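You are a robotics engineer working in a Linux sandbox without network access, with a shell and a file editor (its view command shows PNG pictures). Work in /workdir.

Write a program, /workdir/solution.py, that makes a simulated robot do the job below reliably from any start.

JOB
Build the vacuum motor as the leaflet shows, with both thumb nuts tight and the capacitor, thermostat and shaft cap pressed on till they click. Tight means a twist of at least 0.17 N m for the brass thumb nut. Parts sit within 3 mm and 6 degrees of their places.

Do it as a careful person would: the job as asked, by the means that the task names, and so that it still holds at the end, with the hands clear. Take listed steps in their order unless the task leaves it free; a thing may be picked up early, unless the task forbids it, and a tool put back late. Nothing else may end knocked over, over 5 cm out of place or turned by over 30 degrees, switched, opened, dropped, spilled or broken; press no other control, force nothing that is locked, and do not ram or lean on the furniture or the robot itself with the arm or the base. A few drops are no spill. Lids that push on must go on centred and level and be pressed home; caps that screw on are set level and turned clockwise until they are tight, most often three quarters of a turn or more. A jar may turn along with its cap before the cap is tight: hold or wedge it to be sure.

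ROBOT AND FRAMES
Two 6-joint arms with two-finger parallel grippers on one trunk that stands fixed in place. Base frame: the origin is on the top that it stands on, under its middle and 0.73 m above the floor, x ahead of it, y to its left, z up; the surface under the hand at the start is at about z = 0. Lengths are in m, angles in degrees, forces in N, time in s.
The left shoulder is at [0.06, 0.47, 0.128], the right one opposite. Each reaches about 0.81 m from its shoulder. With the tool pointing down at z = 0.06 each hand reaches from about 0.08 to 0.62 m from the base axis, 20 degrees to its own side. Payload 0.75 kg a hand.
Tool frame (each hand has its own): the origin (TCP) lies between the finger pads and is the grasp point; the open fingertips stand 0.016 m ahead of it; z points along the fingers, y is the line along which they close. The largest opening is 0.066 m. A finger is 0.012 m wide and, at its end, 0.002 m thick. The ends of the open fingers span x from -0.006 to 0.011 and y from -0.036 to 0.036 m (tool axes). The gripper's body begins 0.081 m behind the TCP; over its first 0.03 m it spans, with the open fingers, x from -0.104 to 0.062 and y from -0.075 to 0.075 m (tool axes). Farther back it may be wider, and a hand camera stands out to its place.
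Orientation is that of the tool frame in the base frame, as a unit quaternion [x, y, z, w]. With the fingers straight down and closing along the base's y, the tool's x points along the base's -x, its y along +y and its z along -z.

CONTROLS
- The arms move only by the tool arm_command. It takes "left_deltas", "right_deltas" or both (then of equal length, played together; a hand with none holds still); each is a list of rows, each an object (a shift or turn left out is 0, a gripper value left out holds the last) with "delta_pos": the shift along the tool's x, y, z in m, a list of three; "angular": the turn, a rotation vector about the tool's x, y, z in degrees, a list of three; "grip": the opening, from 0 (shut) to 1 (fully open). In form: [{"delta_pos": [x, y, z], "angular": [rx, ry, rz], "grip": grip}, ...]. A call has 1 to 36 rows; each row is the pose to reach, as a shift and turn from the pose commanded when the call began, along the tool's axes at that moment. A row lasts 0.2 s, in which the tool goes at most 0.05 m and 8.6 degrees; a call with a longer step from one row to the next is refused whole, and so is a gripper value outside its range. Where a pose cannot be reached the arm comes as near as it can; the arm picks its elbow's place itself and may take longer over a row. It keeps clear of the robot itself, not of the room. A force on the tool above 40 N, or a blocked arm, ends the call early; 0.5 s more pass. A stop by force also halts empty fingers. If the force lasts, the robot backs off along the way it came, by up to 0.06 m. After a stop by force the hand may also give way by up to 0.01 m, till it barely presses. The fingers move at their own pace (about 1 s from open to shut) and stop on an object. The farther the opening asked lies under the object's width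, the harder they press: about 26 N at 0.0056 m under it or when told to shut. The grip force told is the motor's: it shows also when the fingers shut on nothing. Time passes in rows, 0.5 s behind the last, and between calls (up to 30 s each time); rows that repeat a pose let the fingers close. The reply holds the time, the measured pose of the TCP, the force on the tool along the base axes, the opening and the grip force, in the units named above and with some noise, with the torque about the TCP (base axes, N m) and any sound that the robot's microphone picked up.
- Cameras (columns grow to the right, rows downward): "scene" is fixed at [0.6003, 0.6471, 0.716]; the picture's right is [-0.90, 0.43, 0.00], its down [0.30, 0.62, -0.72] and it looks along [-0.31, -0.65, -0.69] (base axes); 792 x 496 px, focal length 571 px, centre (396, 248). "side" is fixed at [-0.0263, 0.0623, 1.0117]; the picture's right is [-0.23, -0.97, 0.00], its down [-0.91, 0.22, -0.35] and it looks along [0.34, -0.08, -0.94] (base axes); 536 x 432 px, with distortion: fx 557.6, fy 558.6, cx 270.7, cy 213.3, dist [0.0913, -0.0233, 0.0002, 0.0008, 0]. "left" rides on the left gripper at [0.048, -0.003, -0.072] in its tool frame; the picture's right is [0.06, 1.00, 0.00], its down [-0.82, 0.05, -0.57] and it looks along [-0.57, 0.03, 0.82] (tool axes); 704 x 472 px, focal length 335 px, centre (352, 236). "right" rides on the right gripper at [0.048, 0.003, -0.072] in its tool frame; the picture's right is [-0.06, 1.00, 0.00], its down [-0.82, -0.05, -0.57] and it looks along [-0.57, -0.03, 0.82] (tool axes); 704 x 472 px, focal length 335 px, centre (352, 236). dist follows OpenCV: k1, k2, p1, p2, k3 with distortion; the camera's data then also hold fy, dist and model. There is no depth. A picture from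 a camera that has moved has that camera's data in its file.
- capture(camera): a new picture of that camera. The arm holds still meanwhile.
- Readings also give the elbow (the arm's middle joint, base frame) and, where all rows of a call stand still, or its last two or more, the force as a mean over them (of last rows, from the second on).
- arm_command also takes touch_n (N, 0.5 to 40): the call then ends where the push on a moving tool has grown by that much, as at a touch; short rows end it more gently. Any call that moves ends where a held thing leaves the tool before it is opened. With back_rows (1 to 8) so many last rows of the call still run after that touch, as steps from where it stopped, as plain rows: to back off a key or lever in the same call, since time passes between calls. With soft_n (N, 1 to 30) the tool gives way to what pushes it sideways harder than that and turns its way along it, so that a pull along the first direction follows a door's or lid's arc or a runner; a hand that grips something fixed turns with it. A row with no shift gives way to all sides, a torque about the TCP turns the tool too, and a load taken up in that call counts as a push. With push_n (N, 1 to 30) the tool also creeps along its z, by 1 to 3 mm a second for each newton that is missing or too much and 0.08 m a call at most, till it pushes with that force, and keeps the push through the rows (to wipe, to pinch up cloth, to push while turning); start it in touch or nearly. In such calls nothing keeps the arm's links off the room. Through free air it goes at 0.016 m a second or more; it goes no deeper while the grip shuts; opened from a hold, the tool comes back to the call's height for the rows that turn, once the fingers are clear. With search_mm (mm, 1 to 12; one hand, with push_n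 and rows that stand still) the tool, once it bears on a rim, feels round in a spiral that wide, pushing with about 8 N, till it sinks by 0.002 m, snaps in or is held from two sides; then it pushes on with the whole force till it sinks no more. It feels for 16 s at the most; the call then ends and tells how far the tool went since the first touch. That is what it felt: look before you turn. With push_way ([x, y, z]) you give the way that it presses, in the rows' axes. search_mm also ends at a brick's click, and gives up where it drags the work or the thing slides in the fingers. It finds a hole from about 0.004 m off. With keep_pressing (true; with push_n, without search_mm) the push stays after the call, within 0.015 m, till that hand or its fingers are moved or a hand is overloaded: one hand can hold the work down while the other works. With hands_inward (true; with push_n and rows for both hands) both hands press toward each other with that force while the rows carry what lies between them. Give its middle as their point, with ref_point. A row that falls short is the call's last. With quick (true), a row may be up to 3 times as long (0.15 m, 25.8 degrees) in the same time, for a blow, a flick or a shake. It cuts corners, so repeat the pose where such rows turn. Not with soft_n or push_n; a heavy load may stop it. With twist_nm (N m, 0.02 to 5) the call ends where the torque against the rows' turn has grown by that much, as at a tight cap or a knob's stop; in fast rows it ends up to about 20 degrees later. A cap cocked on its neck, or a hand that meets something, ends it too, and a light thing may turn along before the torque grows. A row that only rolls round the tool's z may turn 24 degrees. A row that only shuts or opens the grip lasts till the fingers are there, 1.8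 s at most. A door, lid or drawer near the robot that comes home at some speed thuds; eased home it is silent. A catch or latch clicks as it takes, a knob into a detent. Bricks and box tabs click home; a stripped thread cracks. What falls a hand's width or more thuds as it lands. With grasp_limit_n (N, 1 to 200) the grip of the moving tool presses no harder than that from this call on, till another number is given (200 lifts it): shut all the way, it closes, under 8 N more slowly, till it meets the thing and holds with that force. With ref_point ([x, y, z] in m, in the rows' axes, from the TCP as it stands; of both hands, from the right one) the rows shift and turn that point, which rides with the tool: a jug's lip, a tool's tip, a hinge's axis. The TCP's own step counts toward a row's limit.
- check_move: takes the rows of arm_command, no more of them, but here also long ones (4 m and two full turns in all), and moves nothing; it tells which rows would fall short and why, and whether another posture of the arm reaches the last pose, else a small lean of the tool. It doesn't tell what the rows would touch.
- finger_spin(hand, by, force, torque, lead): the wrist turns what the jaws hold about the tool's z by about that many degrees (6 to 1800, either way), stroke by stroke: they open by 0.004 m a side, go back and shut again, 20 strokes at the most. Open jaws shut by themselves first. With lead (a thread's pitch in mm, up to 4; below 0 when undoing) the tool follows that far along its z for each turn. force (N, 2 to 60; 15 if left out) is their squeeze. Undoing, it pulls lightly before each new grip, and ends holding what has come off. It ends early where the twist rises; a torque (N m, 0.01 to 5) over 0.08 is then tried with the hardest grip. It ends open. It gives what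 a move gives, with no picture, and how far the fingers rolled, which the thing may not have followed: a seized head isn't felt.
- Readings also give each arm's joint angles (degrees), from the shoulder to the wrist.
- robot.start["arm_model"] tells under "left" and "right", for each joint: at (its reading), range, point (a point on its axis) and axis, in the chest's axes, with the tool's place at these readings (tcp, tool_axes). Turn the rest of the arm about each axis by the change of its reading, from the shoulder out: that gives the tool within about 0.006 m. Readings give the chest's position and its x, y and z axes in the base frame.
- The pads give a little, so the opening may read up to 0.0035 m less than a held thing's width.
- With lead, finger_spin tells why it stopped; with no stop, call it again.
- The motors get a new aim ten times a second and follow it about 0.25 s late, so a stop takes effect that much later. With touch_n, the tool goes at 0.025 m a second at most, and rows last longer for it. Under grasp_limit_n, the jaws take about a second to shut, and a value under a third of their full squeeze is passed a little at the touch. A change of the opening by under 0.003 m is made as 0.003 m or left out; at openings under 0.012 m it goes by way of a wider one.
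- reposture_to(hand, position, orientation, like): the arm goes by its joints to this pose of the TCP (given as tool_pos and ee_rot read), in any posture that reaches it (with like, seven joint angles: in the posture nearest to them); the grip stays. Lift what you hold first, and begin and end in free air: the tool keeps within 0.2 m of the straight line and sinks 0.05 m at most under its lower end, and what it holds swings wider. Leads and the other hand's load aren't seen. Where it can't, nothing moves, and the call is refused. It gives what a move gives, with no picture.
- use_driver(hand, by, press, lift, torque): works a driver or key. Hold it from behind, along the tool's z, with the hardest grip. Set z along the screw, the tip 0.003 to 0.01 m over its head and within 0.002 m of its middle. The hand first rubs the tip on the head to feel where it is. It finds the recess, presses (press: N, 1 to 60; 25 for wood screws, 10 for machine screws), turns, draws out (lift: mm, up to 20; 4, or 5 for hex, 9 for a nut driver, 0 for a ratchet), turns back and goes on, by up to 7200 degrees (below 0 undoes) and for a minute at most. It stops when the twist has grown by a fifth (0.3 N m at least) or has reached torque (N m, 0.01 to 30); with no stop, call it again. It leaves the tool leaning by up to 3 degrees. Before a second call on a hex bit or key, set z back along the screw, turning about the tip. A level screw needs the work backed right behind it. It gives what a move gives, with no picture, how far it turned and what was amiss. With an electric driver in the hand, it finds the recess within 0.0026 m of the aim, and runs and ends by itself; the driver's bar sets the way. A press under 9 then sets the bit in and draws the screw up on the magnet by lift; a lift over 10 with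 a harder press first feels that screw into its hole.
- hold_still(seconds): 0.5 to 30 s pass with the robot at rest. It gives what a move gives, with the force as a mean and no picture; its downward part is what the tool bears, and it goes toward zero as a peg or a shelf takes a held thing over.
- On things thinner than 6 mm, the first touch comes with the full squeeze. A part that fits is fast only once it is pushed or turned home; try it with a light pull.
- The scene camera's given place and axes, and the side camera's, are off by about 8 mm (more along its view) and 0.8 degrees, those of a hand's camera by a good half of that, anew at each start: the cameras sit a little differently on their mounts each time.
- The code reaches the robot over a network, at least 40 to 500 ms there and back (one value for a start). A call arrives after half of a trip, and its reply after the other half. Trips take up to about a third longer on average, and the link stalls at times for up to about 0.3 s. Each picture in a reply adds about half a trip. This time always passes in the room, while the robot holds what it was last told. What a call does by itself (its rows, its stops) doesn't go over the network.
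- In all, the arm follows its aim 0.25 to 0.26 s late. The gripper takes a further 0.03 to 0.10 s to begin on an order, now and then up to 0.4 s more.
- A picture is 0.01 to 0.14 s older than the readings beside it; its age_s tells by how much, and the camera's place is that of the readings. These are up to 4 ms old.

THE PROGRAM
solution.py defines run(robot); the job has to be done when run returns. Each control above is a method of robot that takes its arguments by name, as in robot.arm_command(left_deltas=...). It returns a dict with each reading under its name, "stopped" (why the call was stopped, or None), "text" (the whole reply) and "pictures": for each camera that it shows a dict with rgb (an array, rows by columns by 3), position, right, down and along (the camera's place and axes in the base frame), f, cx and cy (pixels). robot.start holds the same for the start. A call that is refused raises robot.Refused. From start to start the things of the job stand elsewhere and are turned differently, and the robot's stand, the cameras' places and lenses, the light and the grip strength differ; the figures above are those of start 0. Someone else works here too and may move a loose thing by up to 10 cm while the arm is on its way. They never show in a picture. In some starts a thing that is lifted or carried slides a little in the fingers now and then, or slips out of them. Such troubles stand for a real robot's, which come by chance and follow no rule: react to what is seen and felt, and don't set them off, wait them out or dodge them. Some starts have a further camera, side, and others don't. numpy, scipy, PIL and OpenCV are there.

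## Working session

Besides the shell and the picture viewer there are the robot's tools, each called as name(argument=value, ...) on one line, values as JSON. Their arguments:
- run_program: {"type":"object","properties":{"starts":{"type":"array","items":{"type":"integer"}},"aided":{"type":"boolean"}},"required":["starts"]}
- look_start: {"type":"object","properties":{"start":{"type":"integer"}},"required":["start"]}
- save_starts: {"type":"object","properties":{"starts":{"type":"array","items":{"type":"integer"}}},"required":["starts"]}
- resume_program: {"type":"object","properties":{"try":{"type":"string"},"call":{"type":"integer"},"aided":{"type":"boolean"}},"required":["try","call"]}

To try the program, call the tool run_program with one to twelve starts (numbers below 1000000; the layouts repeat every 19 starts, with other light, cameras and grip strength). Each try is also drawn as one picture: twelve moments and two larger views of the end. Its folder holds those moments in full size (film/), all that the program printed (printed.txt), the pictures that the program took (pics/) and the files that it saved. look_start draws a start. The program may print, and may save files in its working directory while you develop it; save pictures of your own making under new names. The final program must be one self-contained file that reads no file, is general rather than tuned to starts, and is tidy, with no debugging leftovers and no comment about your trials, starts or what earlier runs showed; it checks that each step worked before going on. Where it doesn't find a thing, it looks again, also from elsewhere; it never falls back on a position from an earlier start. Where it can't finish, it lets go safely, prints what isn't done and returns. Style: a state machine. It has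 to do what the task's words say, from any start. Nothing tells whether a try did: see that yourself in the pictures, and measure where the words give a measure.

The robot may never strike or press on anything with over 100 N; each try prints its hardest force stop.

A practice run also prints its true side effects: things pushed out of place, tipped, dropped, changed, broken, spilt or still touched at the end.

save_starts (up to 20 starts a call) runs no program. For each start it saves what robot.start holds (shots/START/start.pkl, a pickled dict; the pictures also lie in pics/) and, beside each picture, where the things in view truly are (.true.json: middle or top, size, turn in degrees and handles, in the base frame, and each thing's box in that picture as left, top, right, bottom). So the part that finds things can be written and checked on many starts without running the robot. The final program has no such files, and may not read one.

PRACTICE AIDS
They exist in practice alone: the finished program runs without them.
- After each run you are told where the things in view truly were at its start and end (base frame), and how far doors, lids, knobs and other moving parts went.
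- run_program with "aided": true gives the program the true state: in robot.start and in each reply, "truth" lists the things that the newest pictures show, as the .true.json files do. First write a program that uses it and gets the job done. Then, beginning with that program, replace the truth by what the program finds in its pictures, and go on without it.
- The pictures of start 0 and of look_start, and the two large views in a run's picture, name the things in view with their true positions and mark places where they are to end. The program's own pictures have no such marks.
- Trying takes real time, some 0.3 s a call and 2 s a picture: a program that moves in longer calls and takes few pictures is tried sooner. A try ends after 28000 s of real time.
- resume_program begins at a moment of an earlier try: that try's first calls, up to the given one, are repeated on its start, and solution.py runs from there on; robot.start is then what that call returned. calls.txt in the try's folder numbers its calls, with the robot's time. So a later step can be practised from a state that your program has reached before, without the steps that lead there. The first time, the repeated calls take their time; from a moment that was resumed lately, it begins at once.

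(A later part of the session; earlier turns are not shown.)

```bash
cd /workdir && cat src/60_scene.py src/65_spot.py
```

```text
# ---------------------------------------------------------------- what is known of the bench

MAT_TOP = 0.012
SIGHT = unit(np.array([-0.24, 0, 1]))
SIGHT_IN_PICTURE = np.array([0, -0.2, 1])


def thinned(points, spacing):
    return points[np.unique(np.round(points / spacing).astype(np.int64) @ [1, 1 << 12, 1 << 24], return_index=True)[1]]


class Scene:
    """The things, the growing motor and the arms' errors, which are estimated with the housing's place."""

    def __init__(self, arms):
        self.arms = arms
        self.things, self.failed = [], []
        self.built = [(shape, np.eye(4)) for shape in [HOUSING] + RODS]
        self.housing = None
        self.mat = np.array([[0.15, -0.45], [0.50, 0.45]])
        self.place = np.zeros(3)
        self.doubt = np.diag(np.r_[Arm.ERROR_SPREAD, Arm.ERROR_SPREAD, 30, 30, 10] ** 2)
        self.fixtures = [post(0, 0, 0.025, 0, 0.45), post(0, 0, 0.055, 0, 0.025)] + [
            post(*arm.shoulder[:2], radius, low, high) for arm in arms
            for radius, low, high in ((0.115, 0, 0.024), (0.075, 0.024, 0.17))]
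        self.keep_out = [post(*arm.shoulder[:2], 0.105, 0.024, 0.19) for arm in arms] + [post(0, 0, 0.06, 0.024, 0.45)]

    @staticmethod
    def housing_at(place):
        return pose(about(Z, place[2]), (place[0] * MM, place[1] * MM, MAT_TOP))

    def other(self, arm):
        return self.arms[arm is self.arms[0]]

    def put_housing(self, frame, doubt=(30, 30, 10)):
        self.housing = frame
        self.place = np.r_[frame[:2, 3] / MM, heading(frame[:3, 0])]
        self.doubt[-3:], self.doubt[:, -3:] = 0, 0
        self.doubt[-3:, -3:] = np.diag(np.square(doubt))

    def find_housing(self, picture, stir=0.0, least=0.5, learn=True, **options):
        """Fits the motor in a picture, given how many millimetres it may have moved, and learns from the fit."""
        arm, size = picture.arm, len(Arm.ERROR_SPREAD)
        first = self.arms.index(arm) * size
        state = np.r_[self.arms[0].errors, self.arms[1].errors, self.place]

        def predict(change):
            values = state + change
            return inverse(arm.tool_at(picture.joints, values[first:first + size]) @ arm.mount) @ self.housing_at(values[-3:])

        doubt = self.doubt + np.diag(np.r_[np.zeros(2 * size), stir, stir, stir] ** 2)
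        found, change, doubt = fit_and_learn(picture, self.built, predict, doubt, lambda _: variance(0.4, 0.2), **options)
        if found.score < least or found.shown < 0.2:
            return None
        if learn:
            self.arms[0].errors, self.arms[1].errors, self.place = np.split(state + change, [size, 2 * size])
            self.doubt, self.housing = doubt, self.housing_at(self.place)
        return found

    def find_motor(self, pictures):
        """Finds the motor again in pictures of the bench."""
        centre = apply(self.housing, DECK * MM * Z)
        ranked = sorted(pictures, key=lambda picture: angle_between(apply(inverse(picture.camera), centre), SIGHT_IN_PICTURE))
        if not any([self.find_housing(picture, stir=4 * (rank == 0) + 1, slide=20, tries=18) for rank, picture in enumerate(ranked[:3])]):
            deck = find_deck(pictures, self)
            ranked = sorted(pictures, key=lambda picture: angle_between(apply(inverse(picture.camera), deck), SIGHT_IN_PICTURE))
            before = self.housing
            self.put_housing(sight_housing(ranked[0], self, deck))
            if not self.calibrate(ranked[:4]):
                self.put_housing(before)

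    def shows(self, picture, shape, seat):
        """Whether a picture shows a part at its seat on the motor."""
        motor = self.find_housing(picture, stir=2, least=0.42, tries=9, screens=[(shape, inverse(picture.camera) @ self.housing @ seat)])
        if motor is None:
            return False
        expected, screens = motor.frame @ seat, [(member, motor.frame @ place) for member, place in self.built]
        found = fit(picture, [(shape, np.eye(4))], expected, certainty(1.2, 1.5), screens, tries=9)
        return found.score > 0.5 and found.shown > 0.4 and np.linalg.norm(gap(expected @ shift(*shape.centre), found.frame @ shift(*shape.centre))[:3]) < 0.003

    def calibrate(self, pictures):
        """Learns from the clearest pictures first; returns those in which the housing was found."""
        fits = [(self.find_housing(picture, slide=60, tries=45, learn=False), picture) for picture in pictures]
        ranked = sorted((pair for pair in fits if pair[0]), key=lambda pair: -pair[0].score)
        return [picture for _, picture in ranked if self.find_housing(picture, slide=60, tries=45, least=0.58)]

    def ground(self, points, margin=0.0):
        """The height of the table or the mat under the points."""
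        flat = np.asarray(points)[..., :2]
        return MAT_TOP * ((flat > self.mat[0] - margin) & (flat < self.mat[1] + margin)).all(-1)

    def bodies(self):
        return [(shape, self.housing @ place) for shape, place in self.built]

    def obstacles(self, ignore=()):
        clouds = [apply(thing.frame, thing.kind.shape.cloud) for thing in self.things if thing not in ignore]
        motor = [apply(self.housing @ place, shape.cloud) for shape, place in self.built if self.housing is not None]
        return thinned(np.vstack(clouds + motor + self.fixtures + self.keep_out), 0.003)

    def headroom(self, points):
        """How far points stay above the bench and short of the leaflet that leans behind the mat."""
        leaflet = (self.mat[1, 0] + 0.015 - points[..., 0]) * 0.88 + points[..., 2] * 0.47
        return np.minimum(points[..., 2] - self.ground(points, 0.003), leaflet).min(-1)

    def clearance(self, tool, opening, obstacles, load=None):
        """The least distances from the room of the fingers, and of the gripper's body and a (shape, pose) load."""
        fingers, body = hand_distances(obstacles, tool, opening)
        finger_corners, body_corners = hand_corners(opening)
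        fingers = min(fingers, self.headroom(apply(tool, finger_corners)) + 0.002)
        body = min(body, self.headroom(apply(tool, body_corners)))
        if load:
            shape, frame = load[0], tool @ load[1]
            outside = abs((obstacles - frame[:3, 3]) @ frame[:3, :3] - shape.centre) - (shape.box[1] - shape.centre)
            body = min(body, outside.T.max(0).min(), self.headroom(apply(frame, shape.cloud)))
        return fingers, body

    def way_out(self, arm, tool, opening, obstacles, load=None):
        """Joint readings along a straight way from a tight place into free air, or None."""
        tight = min(self.clearance(tool, opening, obstacles, load))
        if tight > 0.02:
            return []
        for way in [Z, -tool[:3, 2]] + [unit(up * Z + about(Z, side)[:, 0]) for up in (1, 0.2) for side in range(0, 360, 45)]:
            tools = np.array([shift(*way * length) @ tool for length in np.arange(0.012, 0.2, 0.012)])
            spare = arm.spare(arm.backward(tools))
            for count, each in enumerate(tools):
                room = min(self.clearance(each, opening, obstacles, load))
                if spare[count] < 0 or room < max(tight - 0.0015, min(0.7 * tight, 0.01)):
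                    break
                if room > 0.024:
                    return [arm.joints_for(passed) for passed in tools[:count + 1]]
        return None

    def route(self, arm, goal, opening, load=None):
        """Legs of joint readings that lead to a tool pose clear of everything, or None."""
        obstacles = np.vstack([self.obstacles(), self.other(arm).cloud()])
        out, into = (self.way_out(arm, tool, opening, obstacles, load) for tool in (arm.tool, goal))
        if out is None or into is None:
            return None
        into = into[::-1] + [arm.joints_for(goal)]
        start, end = ([arm.joints] + out)[-1], into[0]

        def free(a, b):
            count = math.ceil(abs(b - a).max() / 2) + 1
            shares = sorted(np.arange(1, count + 1) / count, key=lambda share: abs(share - 0.5))
            return all(min(self.clearance(arm.tool_at(a + share * (b - a)), opening, obstacles, load)) > 0.017 for share in shares)

        def raised(joints, height):
            tool = arm.tool_at(joints)
            inward = unit((arm.shoulder - tool[:3, 3]) * [1, 1, 0])
            for back in (0, 0.02, 0.04, 0.07, 0.1):
                higher = arm.joints_for(shift(*(inward * back + Z * height)) @ tool)
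                if arm.spare(higher) > -2 and abs(higher - joints).max() < 60:
                    return [higher]
            return []

        hub = np.r_[start[0], -22, 100, 0, 85, start[5]], np.r_[end[0], -22, 100, 0, 85, end[5]]
        heights = (0, 0.05, 0.11, 0.2)
        for up, down in sorted(itertools.product(heights, heights), key=sum):
            for middle in ([], list(hub)):
                path = [start] + (raised(start, up) if up else []) + middle + (raised(end, down) if down else []) + [end]
                if all(free(a, b) for a, b in zip(path, path[1:])):
                    return [leg for leg in (out, path[1:], into[1:]) if leg]
        return None


def viewpoint(arm, target, distance, axes):
    """The tool pose that shows the target in the clear part of the picture, just beyond the fingertips."""
    return pose(axes, target - axes @ (distance * SIGHT + arm.mount[:3, 3]))


# ---------------------------------------------------------------- finding parts by their paint and outline

# Each paint is a mix of (share, means, spreads) over log red/green, log blue/green and log brightness.
PAINTS = {
    "mat": [(0.85, -0.30, -0.17, 4.39, 0.04, 0.035, 0.20), (0.15, -0.26, -0.16, 3.95, 0.05, 0.05, 0.35)],
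    "wood": [(0.80, 0.22, -0.37, 4.74, 0.035, 0.05, 0.22), (0.20, 0.22, -0.36, 4.25, 0.04, 0.06, 0.40)],
    "steel": [(0.65, 0.05, -0.06, 4.89, 0.07, 0.04, 0.28), (0.20, -0.25, -0.17, 4.10, 0.12, 0.05, 0.21),
              (0.15, 0.21, -0.36, 4.38, 0.05, 0.08, 0.19)],
    "grey": [(0.90, 0.02, -0.06, 4.60, 0.035, 0.035, 0.25), (0.10, -0.13, -0.11, 4.11, 0.07, 0.04, 0.20)],
    "iron": [(0.71, 0.01, -0.02, 4.31, 0.04, 0.04, 0.23), (0.29, 0.00, -0.13, 3.90, 0.21, 0.07, 0.37)],
    "black": [(0.73, 0.02, -0.04, 3.98, 0.04, 0.04, 0.23), (0.27, -0.08, -0.14, 3.69, 0.11, 0.09, 0.32)],
    "hole": [(0.6, 0.02, -0.10, 3.60, 0.10, 0.10, 0.40), (0.4, 0.15, -0.35, 3.80, 0.20, 0.25, 0.40)],
    "white": [(0.81, 0.04, -0.12, 5.05, 0.03, 0.04, 0.26), (0.19, 0.04, -0.16, 4.52, 0.05, 0.04, 0.23)],
    "copper": [(0.43, 0.54, -0.56, 4.37, 0.06, 0.08, 0.29), (0.39, 0.65, -0.74, 4.15, 0.05, 0.09, 0.29),
               (0.18, 0.30, -0.34, 4.21, 0.14, 0.11, 0.68)],
    "brown": [(0.89, 0.48, -0.29, 4.27, 0.05, 0.05, 0.20), (0.11, 0.42, -0.34, 3.94, 0.13, 0.10, 0.33)],
    "brass": [(0.46, 0.27, -0.96, 4.51, 0.03, 0.10, 0.17), (0.39, -0.06, -0.83, 3.69, 0.12, 0.30, 0.25),
              (0.15, 0.19, -0.65, 4.47, 0.06, 0.12, 0.22)],
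    "yellow": [(0.85, 0.19, -1.10, 4.75, 0.03, 0.11, 0.18), (0.15, 0.20, -1.25, 4.35, 0.04, 0.18, 0.22)],
    "red": [(0.71, 0.85, -0.14, 4.45, 0.12, 0.05, 0.18), (0.23, 0.56, -0.10, 4.59, 0.14, 0.04, 0.18),
            (0.06, 1.00, -0.17, 4.27, 0.08, 0.05, 0.22)]}
PAINT_INDEX = {name: index for index, name in enumerate(PAINTS)}
MAT_RGB, WOOD_RGB = np.array([62, 87, 72]), np.array([141, 112, 74])


def hues(rgb):
    logs = np.log(rgb + 10)
    return np.stack([logs[..., 0] - logs[..., 1], logs[..., 2] - logs[..., 1], logs.mean(-1)], -1)


def paint_table():
    """The log likelihood of each paint for 64 levels of red, green and blue."""
    colours = hues(np.indices((64, 64, 64), np.float32).reshape(3, -1).T * 4 + 2)
    table = [sum(mix[0] * np.exp(-0.5 * (((colours - mix[1:4]) / mix[4:]) ** 2).sum(1)) / (15.7 * np.prod(mix[4:]))
                 for mix in mixes) for mixes in PAINTS.values()]
    return np.log(np.array(table, np.float32).T + 0.25)


PAINT_TABLE = paint_table()


def on_level(picture, pixels, height):
    """Where the rays through pixels meet a level plane."""
    camera = picture.camera
    rays = picture.rays(pixels) @ camera[:3, :3].T
    return camera[:3, 3] + rays * (height - camera[2, 3]) / np.minimum(rays[..., 2:], -0.01)


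def bench_view(picture):
    """The colours evened out by those of mat and table, each pixel's place on the bench, and the mat's pixels."""
    rgb = cv2.GaussianBlur(picture.rgb.astype(np.float32), (0, 0), 0.8)
    places = on_level(picture, np.indices(rgb.shape[:2])[::-1].transpose(1, 2, 0), MAT_TOP)
    red, blue, _ = np.moveaxis(hues(rgb), -1, 0)
    bench = (picture.free > 0) & (abs(places[..., 0] - 0.29) < 0.29) & (abs(places[..., 1]) < 0.6)
    green = bench & (red < -0.17) & (blue < 0.1)
    wooden = bench & (abs(red - 0.22) < 0.12) & (abs(blue + 0.38) < 0.17)
    gain = np.median(np.vstack([MAT_RGB / (rgb[green] + 0.1), WOOD_RGB / (rgb[wooden] + 0.1), np.ones(3)]), 0)
    return np.clip(rgb * gain, 0, 255), places, green


def find_mat(pictures):
    """The mat's near right and far left corners."""
    points = []
    for picture in pictures:
        _, places, green = bench_view(picture)
        green = cv2.morphologyEx(green.astype(np.uint8), cv2.MORPH_OPEN, np.ones((7, 7), np.uint8)) > 0
        points.append(places[green & (np.linalg.norm(places - picture.camera[:3, 3], axis=2) < 0.38)][:, :2])
    return np.percentile(np.vstack(points), (0.05, 99.95), axis=0) + [[-0.001], [0.001]]


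def with_odds(picture, scene):
    """A copy of the picture that tells for each pixel and paint how much likelier it is there than bare bench."""
    rgb, places, _ = bench_view(picture)
    likely = PAINT_TABLE[(rgb.astype(int) >> 2) @ [4096, 64, 1]]
    inside = np.minimum(places[..., :2] - scene.mat[0], scene.mat[1] - places[..., :2]).min(-1)
    bare = np.maximum(likely[..., 0] - 9 * (inside < -0.009), likely[..., 1] - 9 * (inside > 0.009))
    bare = np.maximum(bare, likely.max(-1) - 3.7)
    view = copy.copy(picture)
    view.free = picture.free * (places[..., 0] < scene.mat[1, 0] + 0.015) * (places[..., 0] > 0) * (abs(places[..., 1]) < 0.6)
    view.odds = np.clip(likely - bare[..., None], -3, 3).astype(np.float32) * view.free[..., None]
    return view


def blank_out(view, clouds, frame=np.eye(4)):
    """Takes no more notice of what the outlines of clouds of points cover."""
    covered, to_camera = np.zeros_like(view.free), inverse(view.camera) @ frame
    for cloud in clouds:
        seen = apply(to_camera, cloud)
        seen = seen[seen[:, 2] > 0.03]
        if len(seen) > 2:
            cv2.fillConvexPoly(covered, cv2.convexHull(np.round(view.project(seen)).astype(np.int32)), 1)
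    covered = cv2.dilate(covered, np.ones((7, 7), np.uint8)) > 0
    view.odds[covered], view.free[covered] = 0, 0


def painted_samples(view, shape, frame):
    """Face samples in sight of the camera, their paints, and the square millimetres that each stands for."""
    way = unit(apply(inverse(frame), view.camera[:3, 3]) - shape.centre)
    return samples_towards(shape, tuple(np.round(5 * way)), tuple(np.round(2 * frame[2, :3])))


@functools.lru_cache(maxsize=None)
def samples_towards(shape, way, up):
    every, way = max(1, len(shape.faces) // 330), unit(np.array(way))
    index = shape.shuffle[::every]
    index = index[shape.normals[index] @ way > 0.1]
    index = index[~shape.hides(shape.faces[index], shape.centre + 0.25 * way)]
    facing = shape.normals[index] @ way
    mirrors_bench = (shape.paints[index] == "steel") & ((2 * facing[:, None] * shape.normals[index] - way) @ up < 0)
    paints = np.array([PAINT_INDEX[paint] for paint in shape.paints[index]])
    return shape.faces[index], paints, facing * np.where(mirrors_bench, 0.05, 1) * every * (1.3 * shape.step / MM) ** 2


def paint_scores(view, samples, frames):
    """For each pose in the camera's frame, the mean odds of the samples' paints."""
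    points, paints, areas = samples
    pixels = view.project(points @ frames[:, :3, :3].transpose(0, 2, 1) + frames[:, None, :3, 3])
    columns, rows = np.moveaxis(np.round(pixels).astype(int), -1, 0)
    height, width = view.free.shape
    inside = (columns >= 0) & (columns < width) & (rows >= 0) & (rows < height)
    return (view.odds[rows.clip(0, height - 1), columns.clip(0, width - 1), paints] * inside) @ areas / areas.sum()


class Sighting(Thing):
    """A part as one picture shows it: its quality tells how well colours and edges agree."""

    def __init__(self, kind, view, found, slant):
        seen = found.frame @ shift(*-kind.shape.centre)
        super().__init__(kind, view.camera @ seen, slant)
        samples = painted_samples(view, kind.shape, self.frame)
        self.view, self.shown = view, found.shown
        self.size = math.sqrt(samples[2].sum()) * (0.9 if slant else 1)
        self.quality = paint_scores(view, samples, seen[None])[0] / 3 / max(found.shown, 0.6) + 2.5 * (found.score - 0.45)
        self.merit = self.size * self.quality * self.shown


def resting_poses(scene, kind, view, pixel):
    """Groups of like poses in which a part may lie at a pixel: level, or propped on the mat's edge if that is near."""
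    shape, place, camera = kind.shape, on_level(view, pixel, 0.018), view.camera[:3, 3]
    gaps = np.r_[place[:2] - scene.mat[0], scene.mat[1] - place[:2]]
    hinge = np.cross(Z, (-X, -Y, X, Y)[np.argmin(gaps)])
    props = [(0, floor) for floor in {MAT_TOP * (gaps.min() > margin) for margin in (-0.005, 0.008)}]
    if abs(gaps.min()) < min(shape.radius, 0.045) + 0.003:
        props += [(slant, 0) for slant in (16, 32, 48)]
    for rotations in kind.postures(9 if shape.radius > 0.04 else 18):
        size = np.ptp(shape.cloud @ rotations[0].T, axis=0)
        for slant, floor in props:
            if slant and size[2] > 1.1 * size[:2].min():
                continue
            group = []
            for rotation in about(hinge, slant) @ rotations:
                height = floor - ((shape.cloud - shape.centre) @ rotation[2]).min()
                centre = camera + (place - camera) * (height - camera[2]) / (place[2] - camera[2])
                group.append(pose(rotation, centre - rotation @ shape.centre))
            yield group, slant


def slid(view, shape, frame, reach):
    """The level shift of a pose, up to reach, that suits the colours best, and how well."""
    line, to_camera = np.linspace(-reach, reach, 7), inverse(view.camera)
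    trials = np.tile(frame, (49, 1, 1))
    trials[:, :2, 3] += np.stack(np.meshgrid(line, line), -1).reshape(-1, 2)
    scores = paint_scores(view, painted_samples(view, shape, frame), to_camera @ trials)
    return scores.max(), trials[scores.argmax()]


def sight(view, scene, kind, pixel):
    """The likely ways to explain what lies round a pixel as a part of that kind."""
    rough = []
    for group, slant in resting_poses(scene, kind, view, pixel):
        trials = sorted((slid(view, kind.shape, frame, 0.25 * kind.shape.radius + 0.003) for frame in group), key=lambda trial: -trial[0])
        others = [trial for trial in trials if np.linalg.norm(gap(trial[1], trials[0][1])[3:]) > 0.7]
        rough += [(*trial, slant) for trial in trials[:1] + others[:not slant]]
    least = max(0.5, 0.6 * max(trial[0] for trial in rough))
    return [refine(view, kind, frame, slant) for score, frame, slant in rough if score > least]


def refine(view, kind, frame, slant):
    """Brings a rough pose onto the colours, then onto the edges."""
    shape, to_camera, chance = kind.shape, inverse(view.camera), np.random.default_rng(0)
    middle, centred = frame @ shift(*shape.centre), shift(*-shape.centre)
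    samples, tilt = painted_samples(view, shape, frame), 8 if slant else 0.7
    leeway = np.r_[np.array([1, 1, 0]) * (0.05 * shape.radius + MM), np.radians([tilt / 2, tilt / 2, 4])]
    for scale in (1, 0.6, 0.3):
        steps = np.vstack([np.zeros(6), chance.normal(size=(40, 6)) * leeway * scale])
        trials = np.tile(middle, (len(steps), 1, 1))
        trials[:, :3, :3] = Rotation.from_rotvec(steps[:, 3:]).as_matrix() @ middle[:3, :3]
        trials[:, :3, 3] += steps[:, :3]
        middle = trials[paint_scores(view, samples, to_camera @ trials @ centred).argmax()]
    prior = certainty((2.5, 2.5, 3 if slant else 1.5), (tilt, tilt, 5), to_camera[:3, :3])
    return Sighting(kind, view, fit(view, [(shape, centred)], to_camera @ middle, prior), slant)


def sharpened(sighting, view):
    """A sighting from close by, with its distance taken from its size in the picture."""
    shape = sighting.kind.shape
    to_camera, tilt = inverse(view.camera), 8 if sighting.slant else 1
    prior = certainty(3, (tilt, tilt, 5), to_camera[:3, :3])
    found = fit(view, [(shape, shift(*-shape.centre))], to_camera @ sighting.frame @ shift(*shape.centre), prior, slide=9, tries=9)
    return Sighting(sighting.kind, view, found, sighting.slant)


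def print_on_top(picture, scene, capacitor):
    """How much more print the capacitor shows near its top than near its foot."""
    frame = inverse(picture.camera) @ sharpened(capacitor, with_odds(picture, scene)).frame
    side = -np.sign(frame[:3, 1] @ frame[:3, 3])
    if abs(frame[:3, 1] @ unit(frame[:3, 3])) < 0.25:
        return 0.0
    marks = []
    for middle in (17.5, 6.5):
        patch = np.array([[(x, side * 6.25, middle + z) for x in np.linspace(-6, 6, 25)] for z in np.linspace(-3, 3, 13)]) * MM
        pixels = picture.project(apply(frame, patch))
        if not picture.in_view(pixels).all():
            return 0.0
        tone = picture.sample(picture.tone, pixels)[..., 0]
        marks.append((np.percentile(tone, 90, axis=1) - tone.mean(1)).mean())
    return marks[0] - marks[1]


def seeds(view, kind):
    """Pixels round which a kind's key paints are thick."""
    size = min(kind.shape.radius, 0.035) * view.focal / view.camera[2, 3] / 2
    key = np.maximum(view.odds[::2, ::2, [PAINT_INDEX[paint] for paint in kind.keys]].max(-1), 0)
    thick = cv2.GaussianBlur(key, (0, 0), 0.6 * size)
    peaks = (thick >= cv2.dilate(thick, np.ones((int(size) | 1,) * 2, np.uint8))) & (thick > 0.28)
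    return 2.0 * np.argwhere(peaks)[:, ::-1]


def overlap(a, b):
    """Whether two things claim the same room."""
    small, large = sorted((a, b), key=lambda thing: thing.kind.shape.radius)
    away = (apply(large.frame, large.kind.shape.cloud) - small.centre) * [1, 1, 0.5]
    return np.linalg.norm(away, axis=1).min() < 0.009 or np.linalg.norm((large.centre - small.centre)[:2]) < 0.018


def alike(a, b):
    return (a.kind is b.kind and np.linalg.norm(a.centre - b.centre) < 0.009 + 0.1 * a.kind.shape.radius
            and a.kind.difference(a.frame, b.frame) < 22)


def confirmed(sighting, views):
    """The best of the sightings that all views give of the same pose, with the quality of them all."""
    kind, sightings = sighting.kind, [sighting]
    for view in views:
        seen = apply(inverse(view.camera) @ sighting.frame, kind.shape.cloud[::5])
        if view is not sighting.view and 0.05 < seen[0, 2] < 0.4 and view.in_view(view.project(seen)).mean() > 0.8:
            sightings.append(refine(view, kind, slid(view, kind.shape, sighting.frame, 0.007)[1], sighting.slant))
    weights = [each.shown * (0.3 / np.linalg.norm(each.centre - each.view.camera[:3, 3])) ** 2 for each in sightings]
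    best = copy.copy(max(sightings, key=lambda each: each.quality * each.shown))
    best.quality = np.dot(weights, [each.quality for each in sightings]) / (sum(weights) + 0.3)
    best.merit = best.quality * math.sqrt(best.size)
    return best


def spot(pictures, scene, stock, known=None):
    """The loose parts that pictures show, at most as many as are in stock; or only what lies where a known thing lay."""
    views, kept = [with_odds(picture, scene) for picture in pictures], []
    for view in views:
        blank_out(view, scene.fixtures)
        for shape, place in scene.built:
            blank_out(view, shape.pieces, scene.housing @ place)
    for large in (True, False):
        sightings, distinct = [], []
        for view in views:
            for kind in [kind for kind in stock if stock[kind] and (kind.shape.radius > 0.03) == large]:
                if known:
                    sightings.append(refine(view, kind, slid(view, kind.shape, known.frame, 0.007)[1], known.slant))
                for pixel in seeds(view, kind):
                    place = on_level(view, pixel, 0.02)
                    close = not known or np.linalg.norm((place - known.centre)[:2]) < 0.02 + kind.shape.radius
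                    if close and np.linalg.norm(place - view.camera[:3, 3]) < 0.42:
                        sightings += sight(view, scene, kind, pixel)
        for sighting in sorted(sightings, key=lambda each: -each.merit):
            rivals = [other for other in distinct if np.linalg.norm(other.centre - sighting.centre) < 0.02]
            if sighting.quality > 0.25 and sighting.shown > 0.55 and len(rivals) < 8 and not any(alike(sighting, other) for other in rivals):
                distinct.append(sighting)
        for sighting in sorted((confirmed(each, views) for each in distinct), key=lambda each: -each.merit):
            spare = stock[sighting.kind] > sum(other.kind is sighting.kind for other in kept)
            if spare and sighting.quality > 0.25 and not any(overlap(sighting, other) for other in kept):
                kept.append(sighting)
                for view in views:
                    blank_out(view, sighting.kind.shape.pieces, sighting.frame)
    return kept


def find_deck(pictures, scene):
    """Roughly where the middle of the housing's grey deck is."""
    grid = np.mgrid[0.05:0.55:0.004, -0.4:0.4:0.004, MAT_TOP + DECK * MM:1][..., 0].transpose(1, 2, 0)
    total, count = 0, 0.5
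    for picture in pictures:
        view = with_odds(picture, scene)
        pixels = view.project(apply(inverse(view.camera), grid))
        total, count = total + view.sample(view.odds[..., PAINT_INDEX["grey"]].copy(), pixels), count + view.in_view(pixels)
    grey = cv2.GaussianBlur(total / count, (0, 0), 9)
    return grid[np.unravel_index(grey.argmax(), grey.shape)]


def sight_housing(picture, scene, deck):
    """The housing's pose: its round body gives the place, its two black sockets the heading."""
    view, to_camera = with_odds(picture, scene), inverse(picture.camera)
    frame = slid(view, DRUM, shift(deck[0], deck[1], MAT_TOP), 0.045)[1]
    frame = slid(view, DRUM, frame, 0.012)[1]
    prior = certainty((8, 8, 10), (3, 3, 0.1), to_camera[:3, :3])
    frame = picture.camera @ fit(picture, [(DRUM, np.eye(4))], to_camera @ frame, prior, slide=15, tries=15).frame
    turned = [slid(view, SOCKETS, frame @ pose(about(Z, yaw)), 0.003) for yaw in range(0, 360, 3)]
    return max(turned, key=lambda trial: trial[0])[1]
```

```bash
cd /workdir && cat src/70_plan.py src/75_steps.py src/80_track.py
```

```text
# ---------------------------------------------------------------- choosing arm, grasp and resting places

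class Grasp:
    """A way to hold a part: frame is the tool's pose in the part's frame, bite how far the tips pass the pinch."""

    def __init__(self, grip, lean, bite):
        y, z, across, width = grip
        axes = tool_axes(lean, across - 90)
        self.frame = pose(axes, np.array([0, y, z]) * MM - axes @ (TIP - bite * MM * Z))
        self.grip, self.width, self.lean = grip, width * MM, lean
        self.cost = (5 - bite) / 6


@functools.lru_cache(maxsize=None)
def grasps_of(kind):
    leans = [lean for lean in range(-180, 180, 5) if lean % 10 == 0 or lean % 45 == 0]
    grasps = [Grasp(grip, lean, bite) for grip in kind.grips for lean in leans for bite in (5, 3, 1)]
    return [grasp for grasp in grasps if hand_distances(kind.shape.cloud, grasp.frame, grasp.width + 0.003).min() > 0]


class Site:
    """A place at which a part is taken or left: the hand must be free there and up to rise above it."""

    def __init__(self, scene, kind, frame, obstacles, rise=0.045, slack=0.014, least=0.002, leans=(-58, 58)):
        self.scene, self.kind, self.frame, self.rise, self.slack, self.least = scene, kind, frame, rise, slack, least
        self.leans, self.known, self.stances = leans, {}, {}
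        self.frames = frame @ kind.twins()
        away = np.linalg.norm((obstacles - frame[:3, 3])[:, :2], axis=1)
        close = (away < 0.07) & (obstacles[:, 2] > frame[2, 3] - 0.025)
        self.obstacles = np.vstack([obstacles[close], thinned(obstacles[~close & (away < 0.26)], 0.008)])

    def opening(self, grasp):
        return min(grasp.width + self.slack, OPENING)

    def strains(self, arm):
        """For each grasp and each of the part's like poses, how awkward it is for the arm; infinite if out of reach."""
        if arm not in self.known:
            tools = self.frames @ np.array([grasp.frame for grasp in grasps_of(self.kind)])[:, None]
            leans, askew = np.degrees(np.arctan2(-tools[..., 2, 0], -tools[..., 2, 2])), abs(tools[..., 2, 1])
            usable = (leans > self.leans[0] - 2) & (leans < self.leans[1] + 2) & (askew < 0.55)
            joints = arm.joints_for(np.array([tools[usable], shift(z=self.rise) @ tools[usable]]), 1)
            spare = arm.spare(joints).min(0)
            strain = 4 / np.maximum(spare, 1) + abs(joints[0, :, 3]) / 120 + abs(joints[0, :, 5]) / 500
            self.known[arm] = 2 * askew + abs(leans - 12) / 80 + np.where(usable, 0, np.inf)
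            self.known[arm][usable] += np.where(spare > 2, strain, np.inf)
        return self.known[arm]

    def stance(self, arm, index):
        """The cost of the best of the part's like poses for this arm and grasp, and that pose."""
        if (arm, index) not in self.stances:
            best, strains = (math.inf, None), self.strains(arm)[index]
            for twin in np.argsort(strains):
                if strains[twin] + 0.4 < best[0]:
                    frame, grasp = self.frames[twin], grasps_of(self.kind)[index]
                    cost, over = strains[twin] + self.crowding(frame, grasp), shift(z=self.rise) @ frame @ grasp.frame
                    if cost < best[0] and self.scene.way_out(arm, over, self.opening(grasp), self.obstacles) is not None:
                        best = cost, frame
            self.stances[arm, index] = best
        return self.stances[arm, index]

    def crowding(self, frame, grasp):
        least = np.ones(2)
        for height in np.linspace(0, self.rise, 2 + int(self.rise / 0.04)):
            least = np.minimum(least, self.scene.clearance(shift(z=height) @ frame @ grasp.frame, self.opening(grasp), self.obstacles))
            if least[0] < self.least or least[1] < 0.006:
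                return math.inf
        return 0.002 / (least[0] - self.least + 0.002) + 0.006 / least[1]


class Move:
    """One arm takes a part at one site and leaves it at another."""

    def __init__(self, arm, index, source, target, cost):
        self.arm, self.grasp, self.source, self.target, self.cost = arm, grasps_of(source.kind)[index], source, target, cost
        self.start, self.end = source.stance(arm, index)[1], target.stance(arm, index)[1]


def best_move(source, target, limit=math.inf):
    """The cheapest move between two sites, if it costs less than the limit."""
    best = None
    for arm in source.scene.arms:
        own = np.array([grasp.cost + 0.7 * sum(used is arm and abs(failed.lean - grasp.lean) < 12 for used, failed in source.scene.failed)
                        for grasp in grasps_of(source.kind)])
        bounds = own + source.strains(arm).min(1)
        if bounds.min() < limit:
            bounds += target.strains(arm).min(1)
            for index in np.argsort(bounds):
                if bounds[index] + 0.6 < limit and source.stance(arm, index)[1] is not None:
                    cost = own[index] + source.stance(arm, index)[0] + target.stance(arm, index)[0]
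                    if cost < limit:
                        best, limit = Move(arm, index, source, target, cost), cost
    return best


def free_spots(scene, thing, count=6):
    """Places on the bench with the most room, not near each other."""
    grid = np.mgrid[0.10:0.46:0.012, -0.36:0.36:0.012].reshape(2, -1).T
    room = cKDTree(scene.obstacles([thing])[:, :2]).query(grid)[0]
    edge = abs(np.minimum(grid - scene.mat[0], scene.mat[1] - grid).min(1))
    reach = np.min([np.linalg.norm(grid - arm.shoulder[:2], axis=1) for arm in scene.arms], 0)
    size = min(thing.kind.shape.radius, 0.05)
    worth = np.minimum(room - size, 0.055) - 0.06 * abs(grid[:, 1]) - 0.2 * np.maximum(0.3 - reach, 0)
    worth[(edge < size + 0.012) | (room < size + 0.012)] = -np.inf
    spots = []
    while len(spots) < count and worth.max() > -np.inf:
        spots.append(grid[worth.argmax()])
        worth[np.linalg.norm(grid - spots[-1], axis=1) < 0.09] = -np.inf
    return spots


def rests(scene, thing, spot, upright):
    """The sites at which a part can be put down at a spot, upright or on its side."""
    kind, shape, obstacles = thing.kind, thing.kind.shape, scene.obstacles([thing])
    plan = cKDTree(obstacles[np.linalg.norm(obstacles[:, :2] - spot, axis=1) < shape.radius + 0.02, :2])
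    for rotations in kind.postures(30):
        for rotation in rotations:
            if rotation[2, 2] > 0.99 if upright else abs(rotation[2, 2]) < 0.01:
                cloud = (shape.cloud - shape.centre) @ rotation.T
                cloud += [*spot, scene.ground(spot) - cloud[:, 2].min()]
                level = np.ptp(scene.ground(cloud[cloud[:, 2] < cloud[:, 2].min() + 0.014], 0.006)) == 0
                if level and plan.query(cloud[:, :2])[0].min() > 0.01:
                    yield Site(scene, kind, pose(rotation, cloud[0] - rotation @ shape.cloud[0]), obstacles)


def next_move(scene, thing, goal):
    """The move that takes a part to its goal or, if no grasp suits both ends, to a better resting place."""
    source = Site(scene, thing.kind, thing.frame, scene.obstacles([thing]))
    best = best_move(source, goal)
    limit = best.cost - 1.5 if best else math.inf
    if limit < 2.5:
        return best
    spots = free_spots(scene, thing)
    standing = [site for spot in spots for site in rests(scene, thing, spot, True)]
    lying = [site for spot in spots for site in rests(scene, thing, spot, False)]
    for stops, onward in ((standing, [goal]), (lying, [goal]), (lying, standing[:1] + standing[-1:])):
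        for stop in stops:
            first = best_move(source, stop, limit)
            for site in onward if first else ():
                second = best_move(stop, site, limit - first.cost / 2)
                if second and (site is goal or best_move(site, goal)):
                    best, limit = first, (first.cost + second.cost) / 2
            if limit < 2.5:
                break
        if best:
            return best
    return None


# ---------------------------------------------------------------- the leaflet

HOVER = 0.018
THREAD_START = 0.006
LEAST_TWIST, FULL_TWIST = 0.245, 0.30


class Step:
    """A part goes to a place on the housing.

    On its way down something has to enter at each gate: a height above the place, and the members that it meets there.
    """

    def __init__(self, name, place, gates, yaw=0, ending="rest", leans=(-50, 50), drop=0):
        self.kind, self.ending, self.leans = KINDS[name], ending, leans
        self.place = pose(about(Z, yaw), np.array(place) * MM)
        self.gates, self.drop = [(height * MM, mates) for height, mates in gates], drop * MM

    def site(self, scene, thing):
        return Site(scene, self.kind, scene.housing @ shift(z=self.drop) @ self.place, scene.obstacles([thing]),
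                    self.gates[0][0] + HOVER, 0.007, 0.0005, self.leans)


STEPS = [
    Step("thermostat", (27, -41.8, DECK), [(5.5, [])], ending="click", leans=(-30, 30)),
    Step("capacitor", (-26, -40.9, DECK), [(5.7, [])], ending="click", leans=(-30, 30)),
    Step("bearing", (0, 0, DECK), [(4.6, [])], drop=2),
    *[Step("steel spacer", (s * STUD, 0, DECK), [(114, [rod])]) for s, rod in zip(SIDES, RODS)],
    Step("field coil", (0, 0, 69), [(82, RODS)]),
    Step("armature", (0, 0, 32), [(73, [COIL]), (24, [])], leans=(-56, 56)),
    Step("brush plate", (0, 0, 98.2), [(77, [ARMATURE]), (60, RODS), (22.5, [])]),
    *[Step("brush", (0, s * PIN, 120.4), [(11.5, [PLATE])], yaw=90 - 90 * s) for s in SIDES],
    *[Step("nylon spacer", (s * STUD, 0, 120.4), [(37.6, [rod])]) for s, rod in zip(SIDES, RODS)],
    Step("end bracket", (0, 0, 139.4), [(52.6, [ARMATURE]), (18.6, RODS)]),
    *[Step("thumb nut", (s * STUD, 0, 145.2), [(12.8, [rod])], ending="screw", leans=(0, 0)) for s, rod in zip(SIDES, RODS)],
    Step("bearing", (0, 0, 145.2), [(46.8, [ARMATURE]), (4.7, [BRACKET])], drop=2),
    Step("fan", (0, 0, 157), [(35, [ARMATURE])]),
    Step("shaft cap", (0, 0, 182), [(10, [ARMATURE])], ending="click", leans=(-30, 30))]


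# ---------------------------------------------------------------- following a held part

def sight_noise(frame):
    """How far a good fit may be off: little across the line of sight, more along it."""
    distance = np.linalg.norm(frame[:3, 3])
    return variance(np.array([0.6, 0.6, 6]) * distance, 0.3, swing(Z, frame[:3, 3]))


class Carry:
    """A part in the fingers, and where its goal lies as the arm that holds it reckons.

    The unknowns are four poses: the part's in the hand, that of the goal on a perfect motor,
    that of the other hand's camera, and the play of the member that the part meets at the goal.
    """

    def __init__(self, scene, move):
        self.scene, self.arm, self.kind, self.grasp = scene, move.arm, move.source.kind, move.grasp
        self.held, self.spot, self.eye, self.play = inverse(move.grasp.frame), scene.housing, np.eye(4), np.eye(4)
        self.held[:3, 3] += apply(inverse(self.arm.tool) @ move.start @ move.grasp.frame, TIP) * [1, 0, 1] - TIP
        self.place, self.members, self.mates = np.eye(4), [], []
        self.doubt = np.zeros((24, 24))
        self.loosen(2.0, 4.0)

    @property
    def part(self):
        return self.arm.tool @ self.held

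    @property
    def goal(self):
        return self.spot @ self.play

    @property
    def offset(self):
        """The part's pose as seen from its goal."""
        return inverse(self.goal) @ self.part

    @property
    def holds(self):
        return self.arm.width > 0.4 * self.grasp.width

    def loosen(self, slide, swivel):
        """Allows for the part having slid and swivelled between the pads."""
        pinch = TIP - 0.004 * Z - self.held[:3, 3]
        self.doubt[:6, :6] += variance(np.array([1, 0.15, 1]) * slide, np.array([0.3, 1, 0.3]) * swivel, pivot=pinch)

    def drift(self, millimetres):
        """Allows for the housing having been pushed, and for the arm not having moved quite as it read."""
        self.doubt[6:12, 6:12] += variance(millimetres, 0.3 * millimetres)

    def aim_at(self, place, mates):
        """Takes a place on the housing as the goal."""
        self.spot, self.place, self.play, self.mates = self.spot @ inverse(self.place) @ place, place, np.eye(4), mates
        self.members = [(shape, inverse(place) @ seat) for shape, seat in self.scene.built]
        self.doubt[6:], self.doubt[:, 6:] = 0, 0
        self.doubt[6:12, 6:12] = variance(3, 1)
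        if ARMATURE in mates:
            self.doubt[18:, 18:] = variance(0.4, (1.2, 1.2, 0.01), pivot=(0.05 - place[2, 3]) * Z)
        elif mates:
            self.doubt[18:, 18:] = variance(0.5, (0.2, 0.2, 0.7), pivot=inverse(place)[:3, 3] * [1, 1, 0])

    def measure(self, picture, body, least=0.4, **options):
        """Fits the "part", the "motor" or the "mate" in a picture and learns from that; returns the fit if it is good."""
        tool, own = self.arm.tool, picture.arm is self.arm

        def predict(change, body=body):
            held, spot, eye, play = (nudge(*pair) for pair in zip((self.held, self.spot, self.eye, self.play), change.reshape(4, 6)))
            return inverse(tool @ self.arm.mount if own else eye) @ {"part": tool @ held, "motor": spot, "mate": spot @ play}[body]

        pieces = [("part", self.kind.shape, np.eye(4))] + [
            ("mate" if shape in self.mates else "motor", shape, seat) for shape, seat in self.members]
        frames = {name: predict(np.zeros(24), name) for name in ("part", "motor", "mate")}
        members = [(shape, seat) for name, shape, seat in pieces if name == body]
        screens = [(shape, frames[name] @ seat) for name, shape, seat in pieces if name != body]
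        screens += [] if own else hand_at(frames["part"] @ inverse(self.held), self.grasp.width)
        found, change, doubt = fit_and_learn(picture, members, predict, self.doubt, sight_noise, screens=screens, **options)
        if found.score < least or found.shown < 0.15:
            return None
        self.held, self.spot, self.eye, self.play = (
            nudge(*pair) for pair in zip((self.held, self.spot, self.eye, self.play), change.reshape(4, 6)))
        self.doubt = doubt
        return found

    def check(self, picture):
        """Finds the part in its own hand's picture, whether it has stayed put in the fingers or slid."""
        slid = copy.copy(self)
        slid.doubt = self.doubt.copy()
        slid.loosen(3, 6)
        self.loosen(0.3, 1)
        near, far = self.measure(picture, "part", tries=9), slid.measure(picture, "part", slide=30, tries=24)
        if not self.holds or not (near or far):
            raise Trouble("the part is not in the fingers")
        if far and far.score > (near.score + 0.05 if near else 0):
            vars(self).update(vars(slid))

    def watch(self, picture):
        """Learns from a picture of either hand; returns whether it showed the motor."""
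        if picture.arm is not self.arm:
            self.eye = self.spot @ inverse(self.scene.housing @ self.place) @ picture.camera
            self.doubt[12:18], self.doubt[:, 12:18] = 0, 0
            self.doubt[12:18, 12:18] = variance(4, 1)
        motor = self.measure(picture, "motor", tries=9)
        if motor and self.mates:
            self.measure(picture, "mate", tries=9)
        if motor and picture.arm is not self.arm:
            self.measure(picture, "part", tries=9)
        return motor is not None

    def tool_for(self, frame, grasp=None):
        """The tool pose that brings the part to a pose; a round part leaves the hand turned as it is, or as a grasp has it."""
        if not self.kind.period:
            part = self.part if grasp is None else frame @ grasp @ self.held
            frame = pose(swing(part[:3, 2], frame[:3, 2]) @ part[:3, :3], frame[:3, 3])
        return frame @ inverse(self.held)

    def tool_at(self, height, aside=(0, 0)):
        """The tool pose that holds the part upright at a height above the goal."""
        return self.tool_for(self.spot @ pose(about(Z, heading(self.play[:3, 0])), self.play[:3, 3] + [*aside, height]))

    def sink(self, height, aside, slack):
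        """Lowers the part to a height above the goal, with a little more push if it lags; returns whether it got there."""
        self.arm.glide(self.tool_at(height, aside), pace=0.004, free=False)
        if 0 < self.offset[2, 3] - height - slack < 0.0025:
            self.arm.shove(self.tool_at(self.offset[2, 3] - 0.003, self.offset[:2, 3]))
        return self.offset[2, 3] < height + slack

    def way_up(self, step):
        """How far the part has to rise to be free of the motor."""
        return max(step.gates[0][0] + HOVER + step.place[2, 3] - self.place[2, 3] - self.offset[2, 3], 0) if self.members else 0


def lookout(scene, arm, target, blockers, obstacles, unlike=()):
    """Tool poses from which the arm's camera has a free view of some points, the best first.

    blockers are (shape, pose) bodies that may hide them; unlike are lines of sight that are known already.
    """
    middle, options = target.mean(0), []
    for distance, lean, aside in itertools.product((0.17, 0.2, 0.24), (20, 35, 48), range(-60, 61, 20)):
        tool = viewpoint(arm, middle, distance, tool_axes(lean, heading(middle - arm.shoulder) + aside))
        joints = arm.joints_for(tool)
        if arm.spare(joints) > 2 and min(scene.clearance(tool, OPENING, obstacles)) > 0.02:
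            to_camera, line = inverse(tool @ arm.mount), tool[:3, :3] @ SIGHT
            covered = hidden(apply(to_camera, target), [(shape, to_camera @ frame) for shape, frame in blockers]).mean()
            likeness = max([(unit(line[:2]) @ unit(known[:2])) ** 2 for known in unlike], default=0)
            options.append((2 * covered + likeness + 5 * distance + abs(aside) / 150 + abs(lean - 40) / 60, tool))
    return [tool for _, tool in sorted(options, key=lambda option: option[0])]
```

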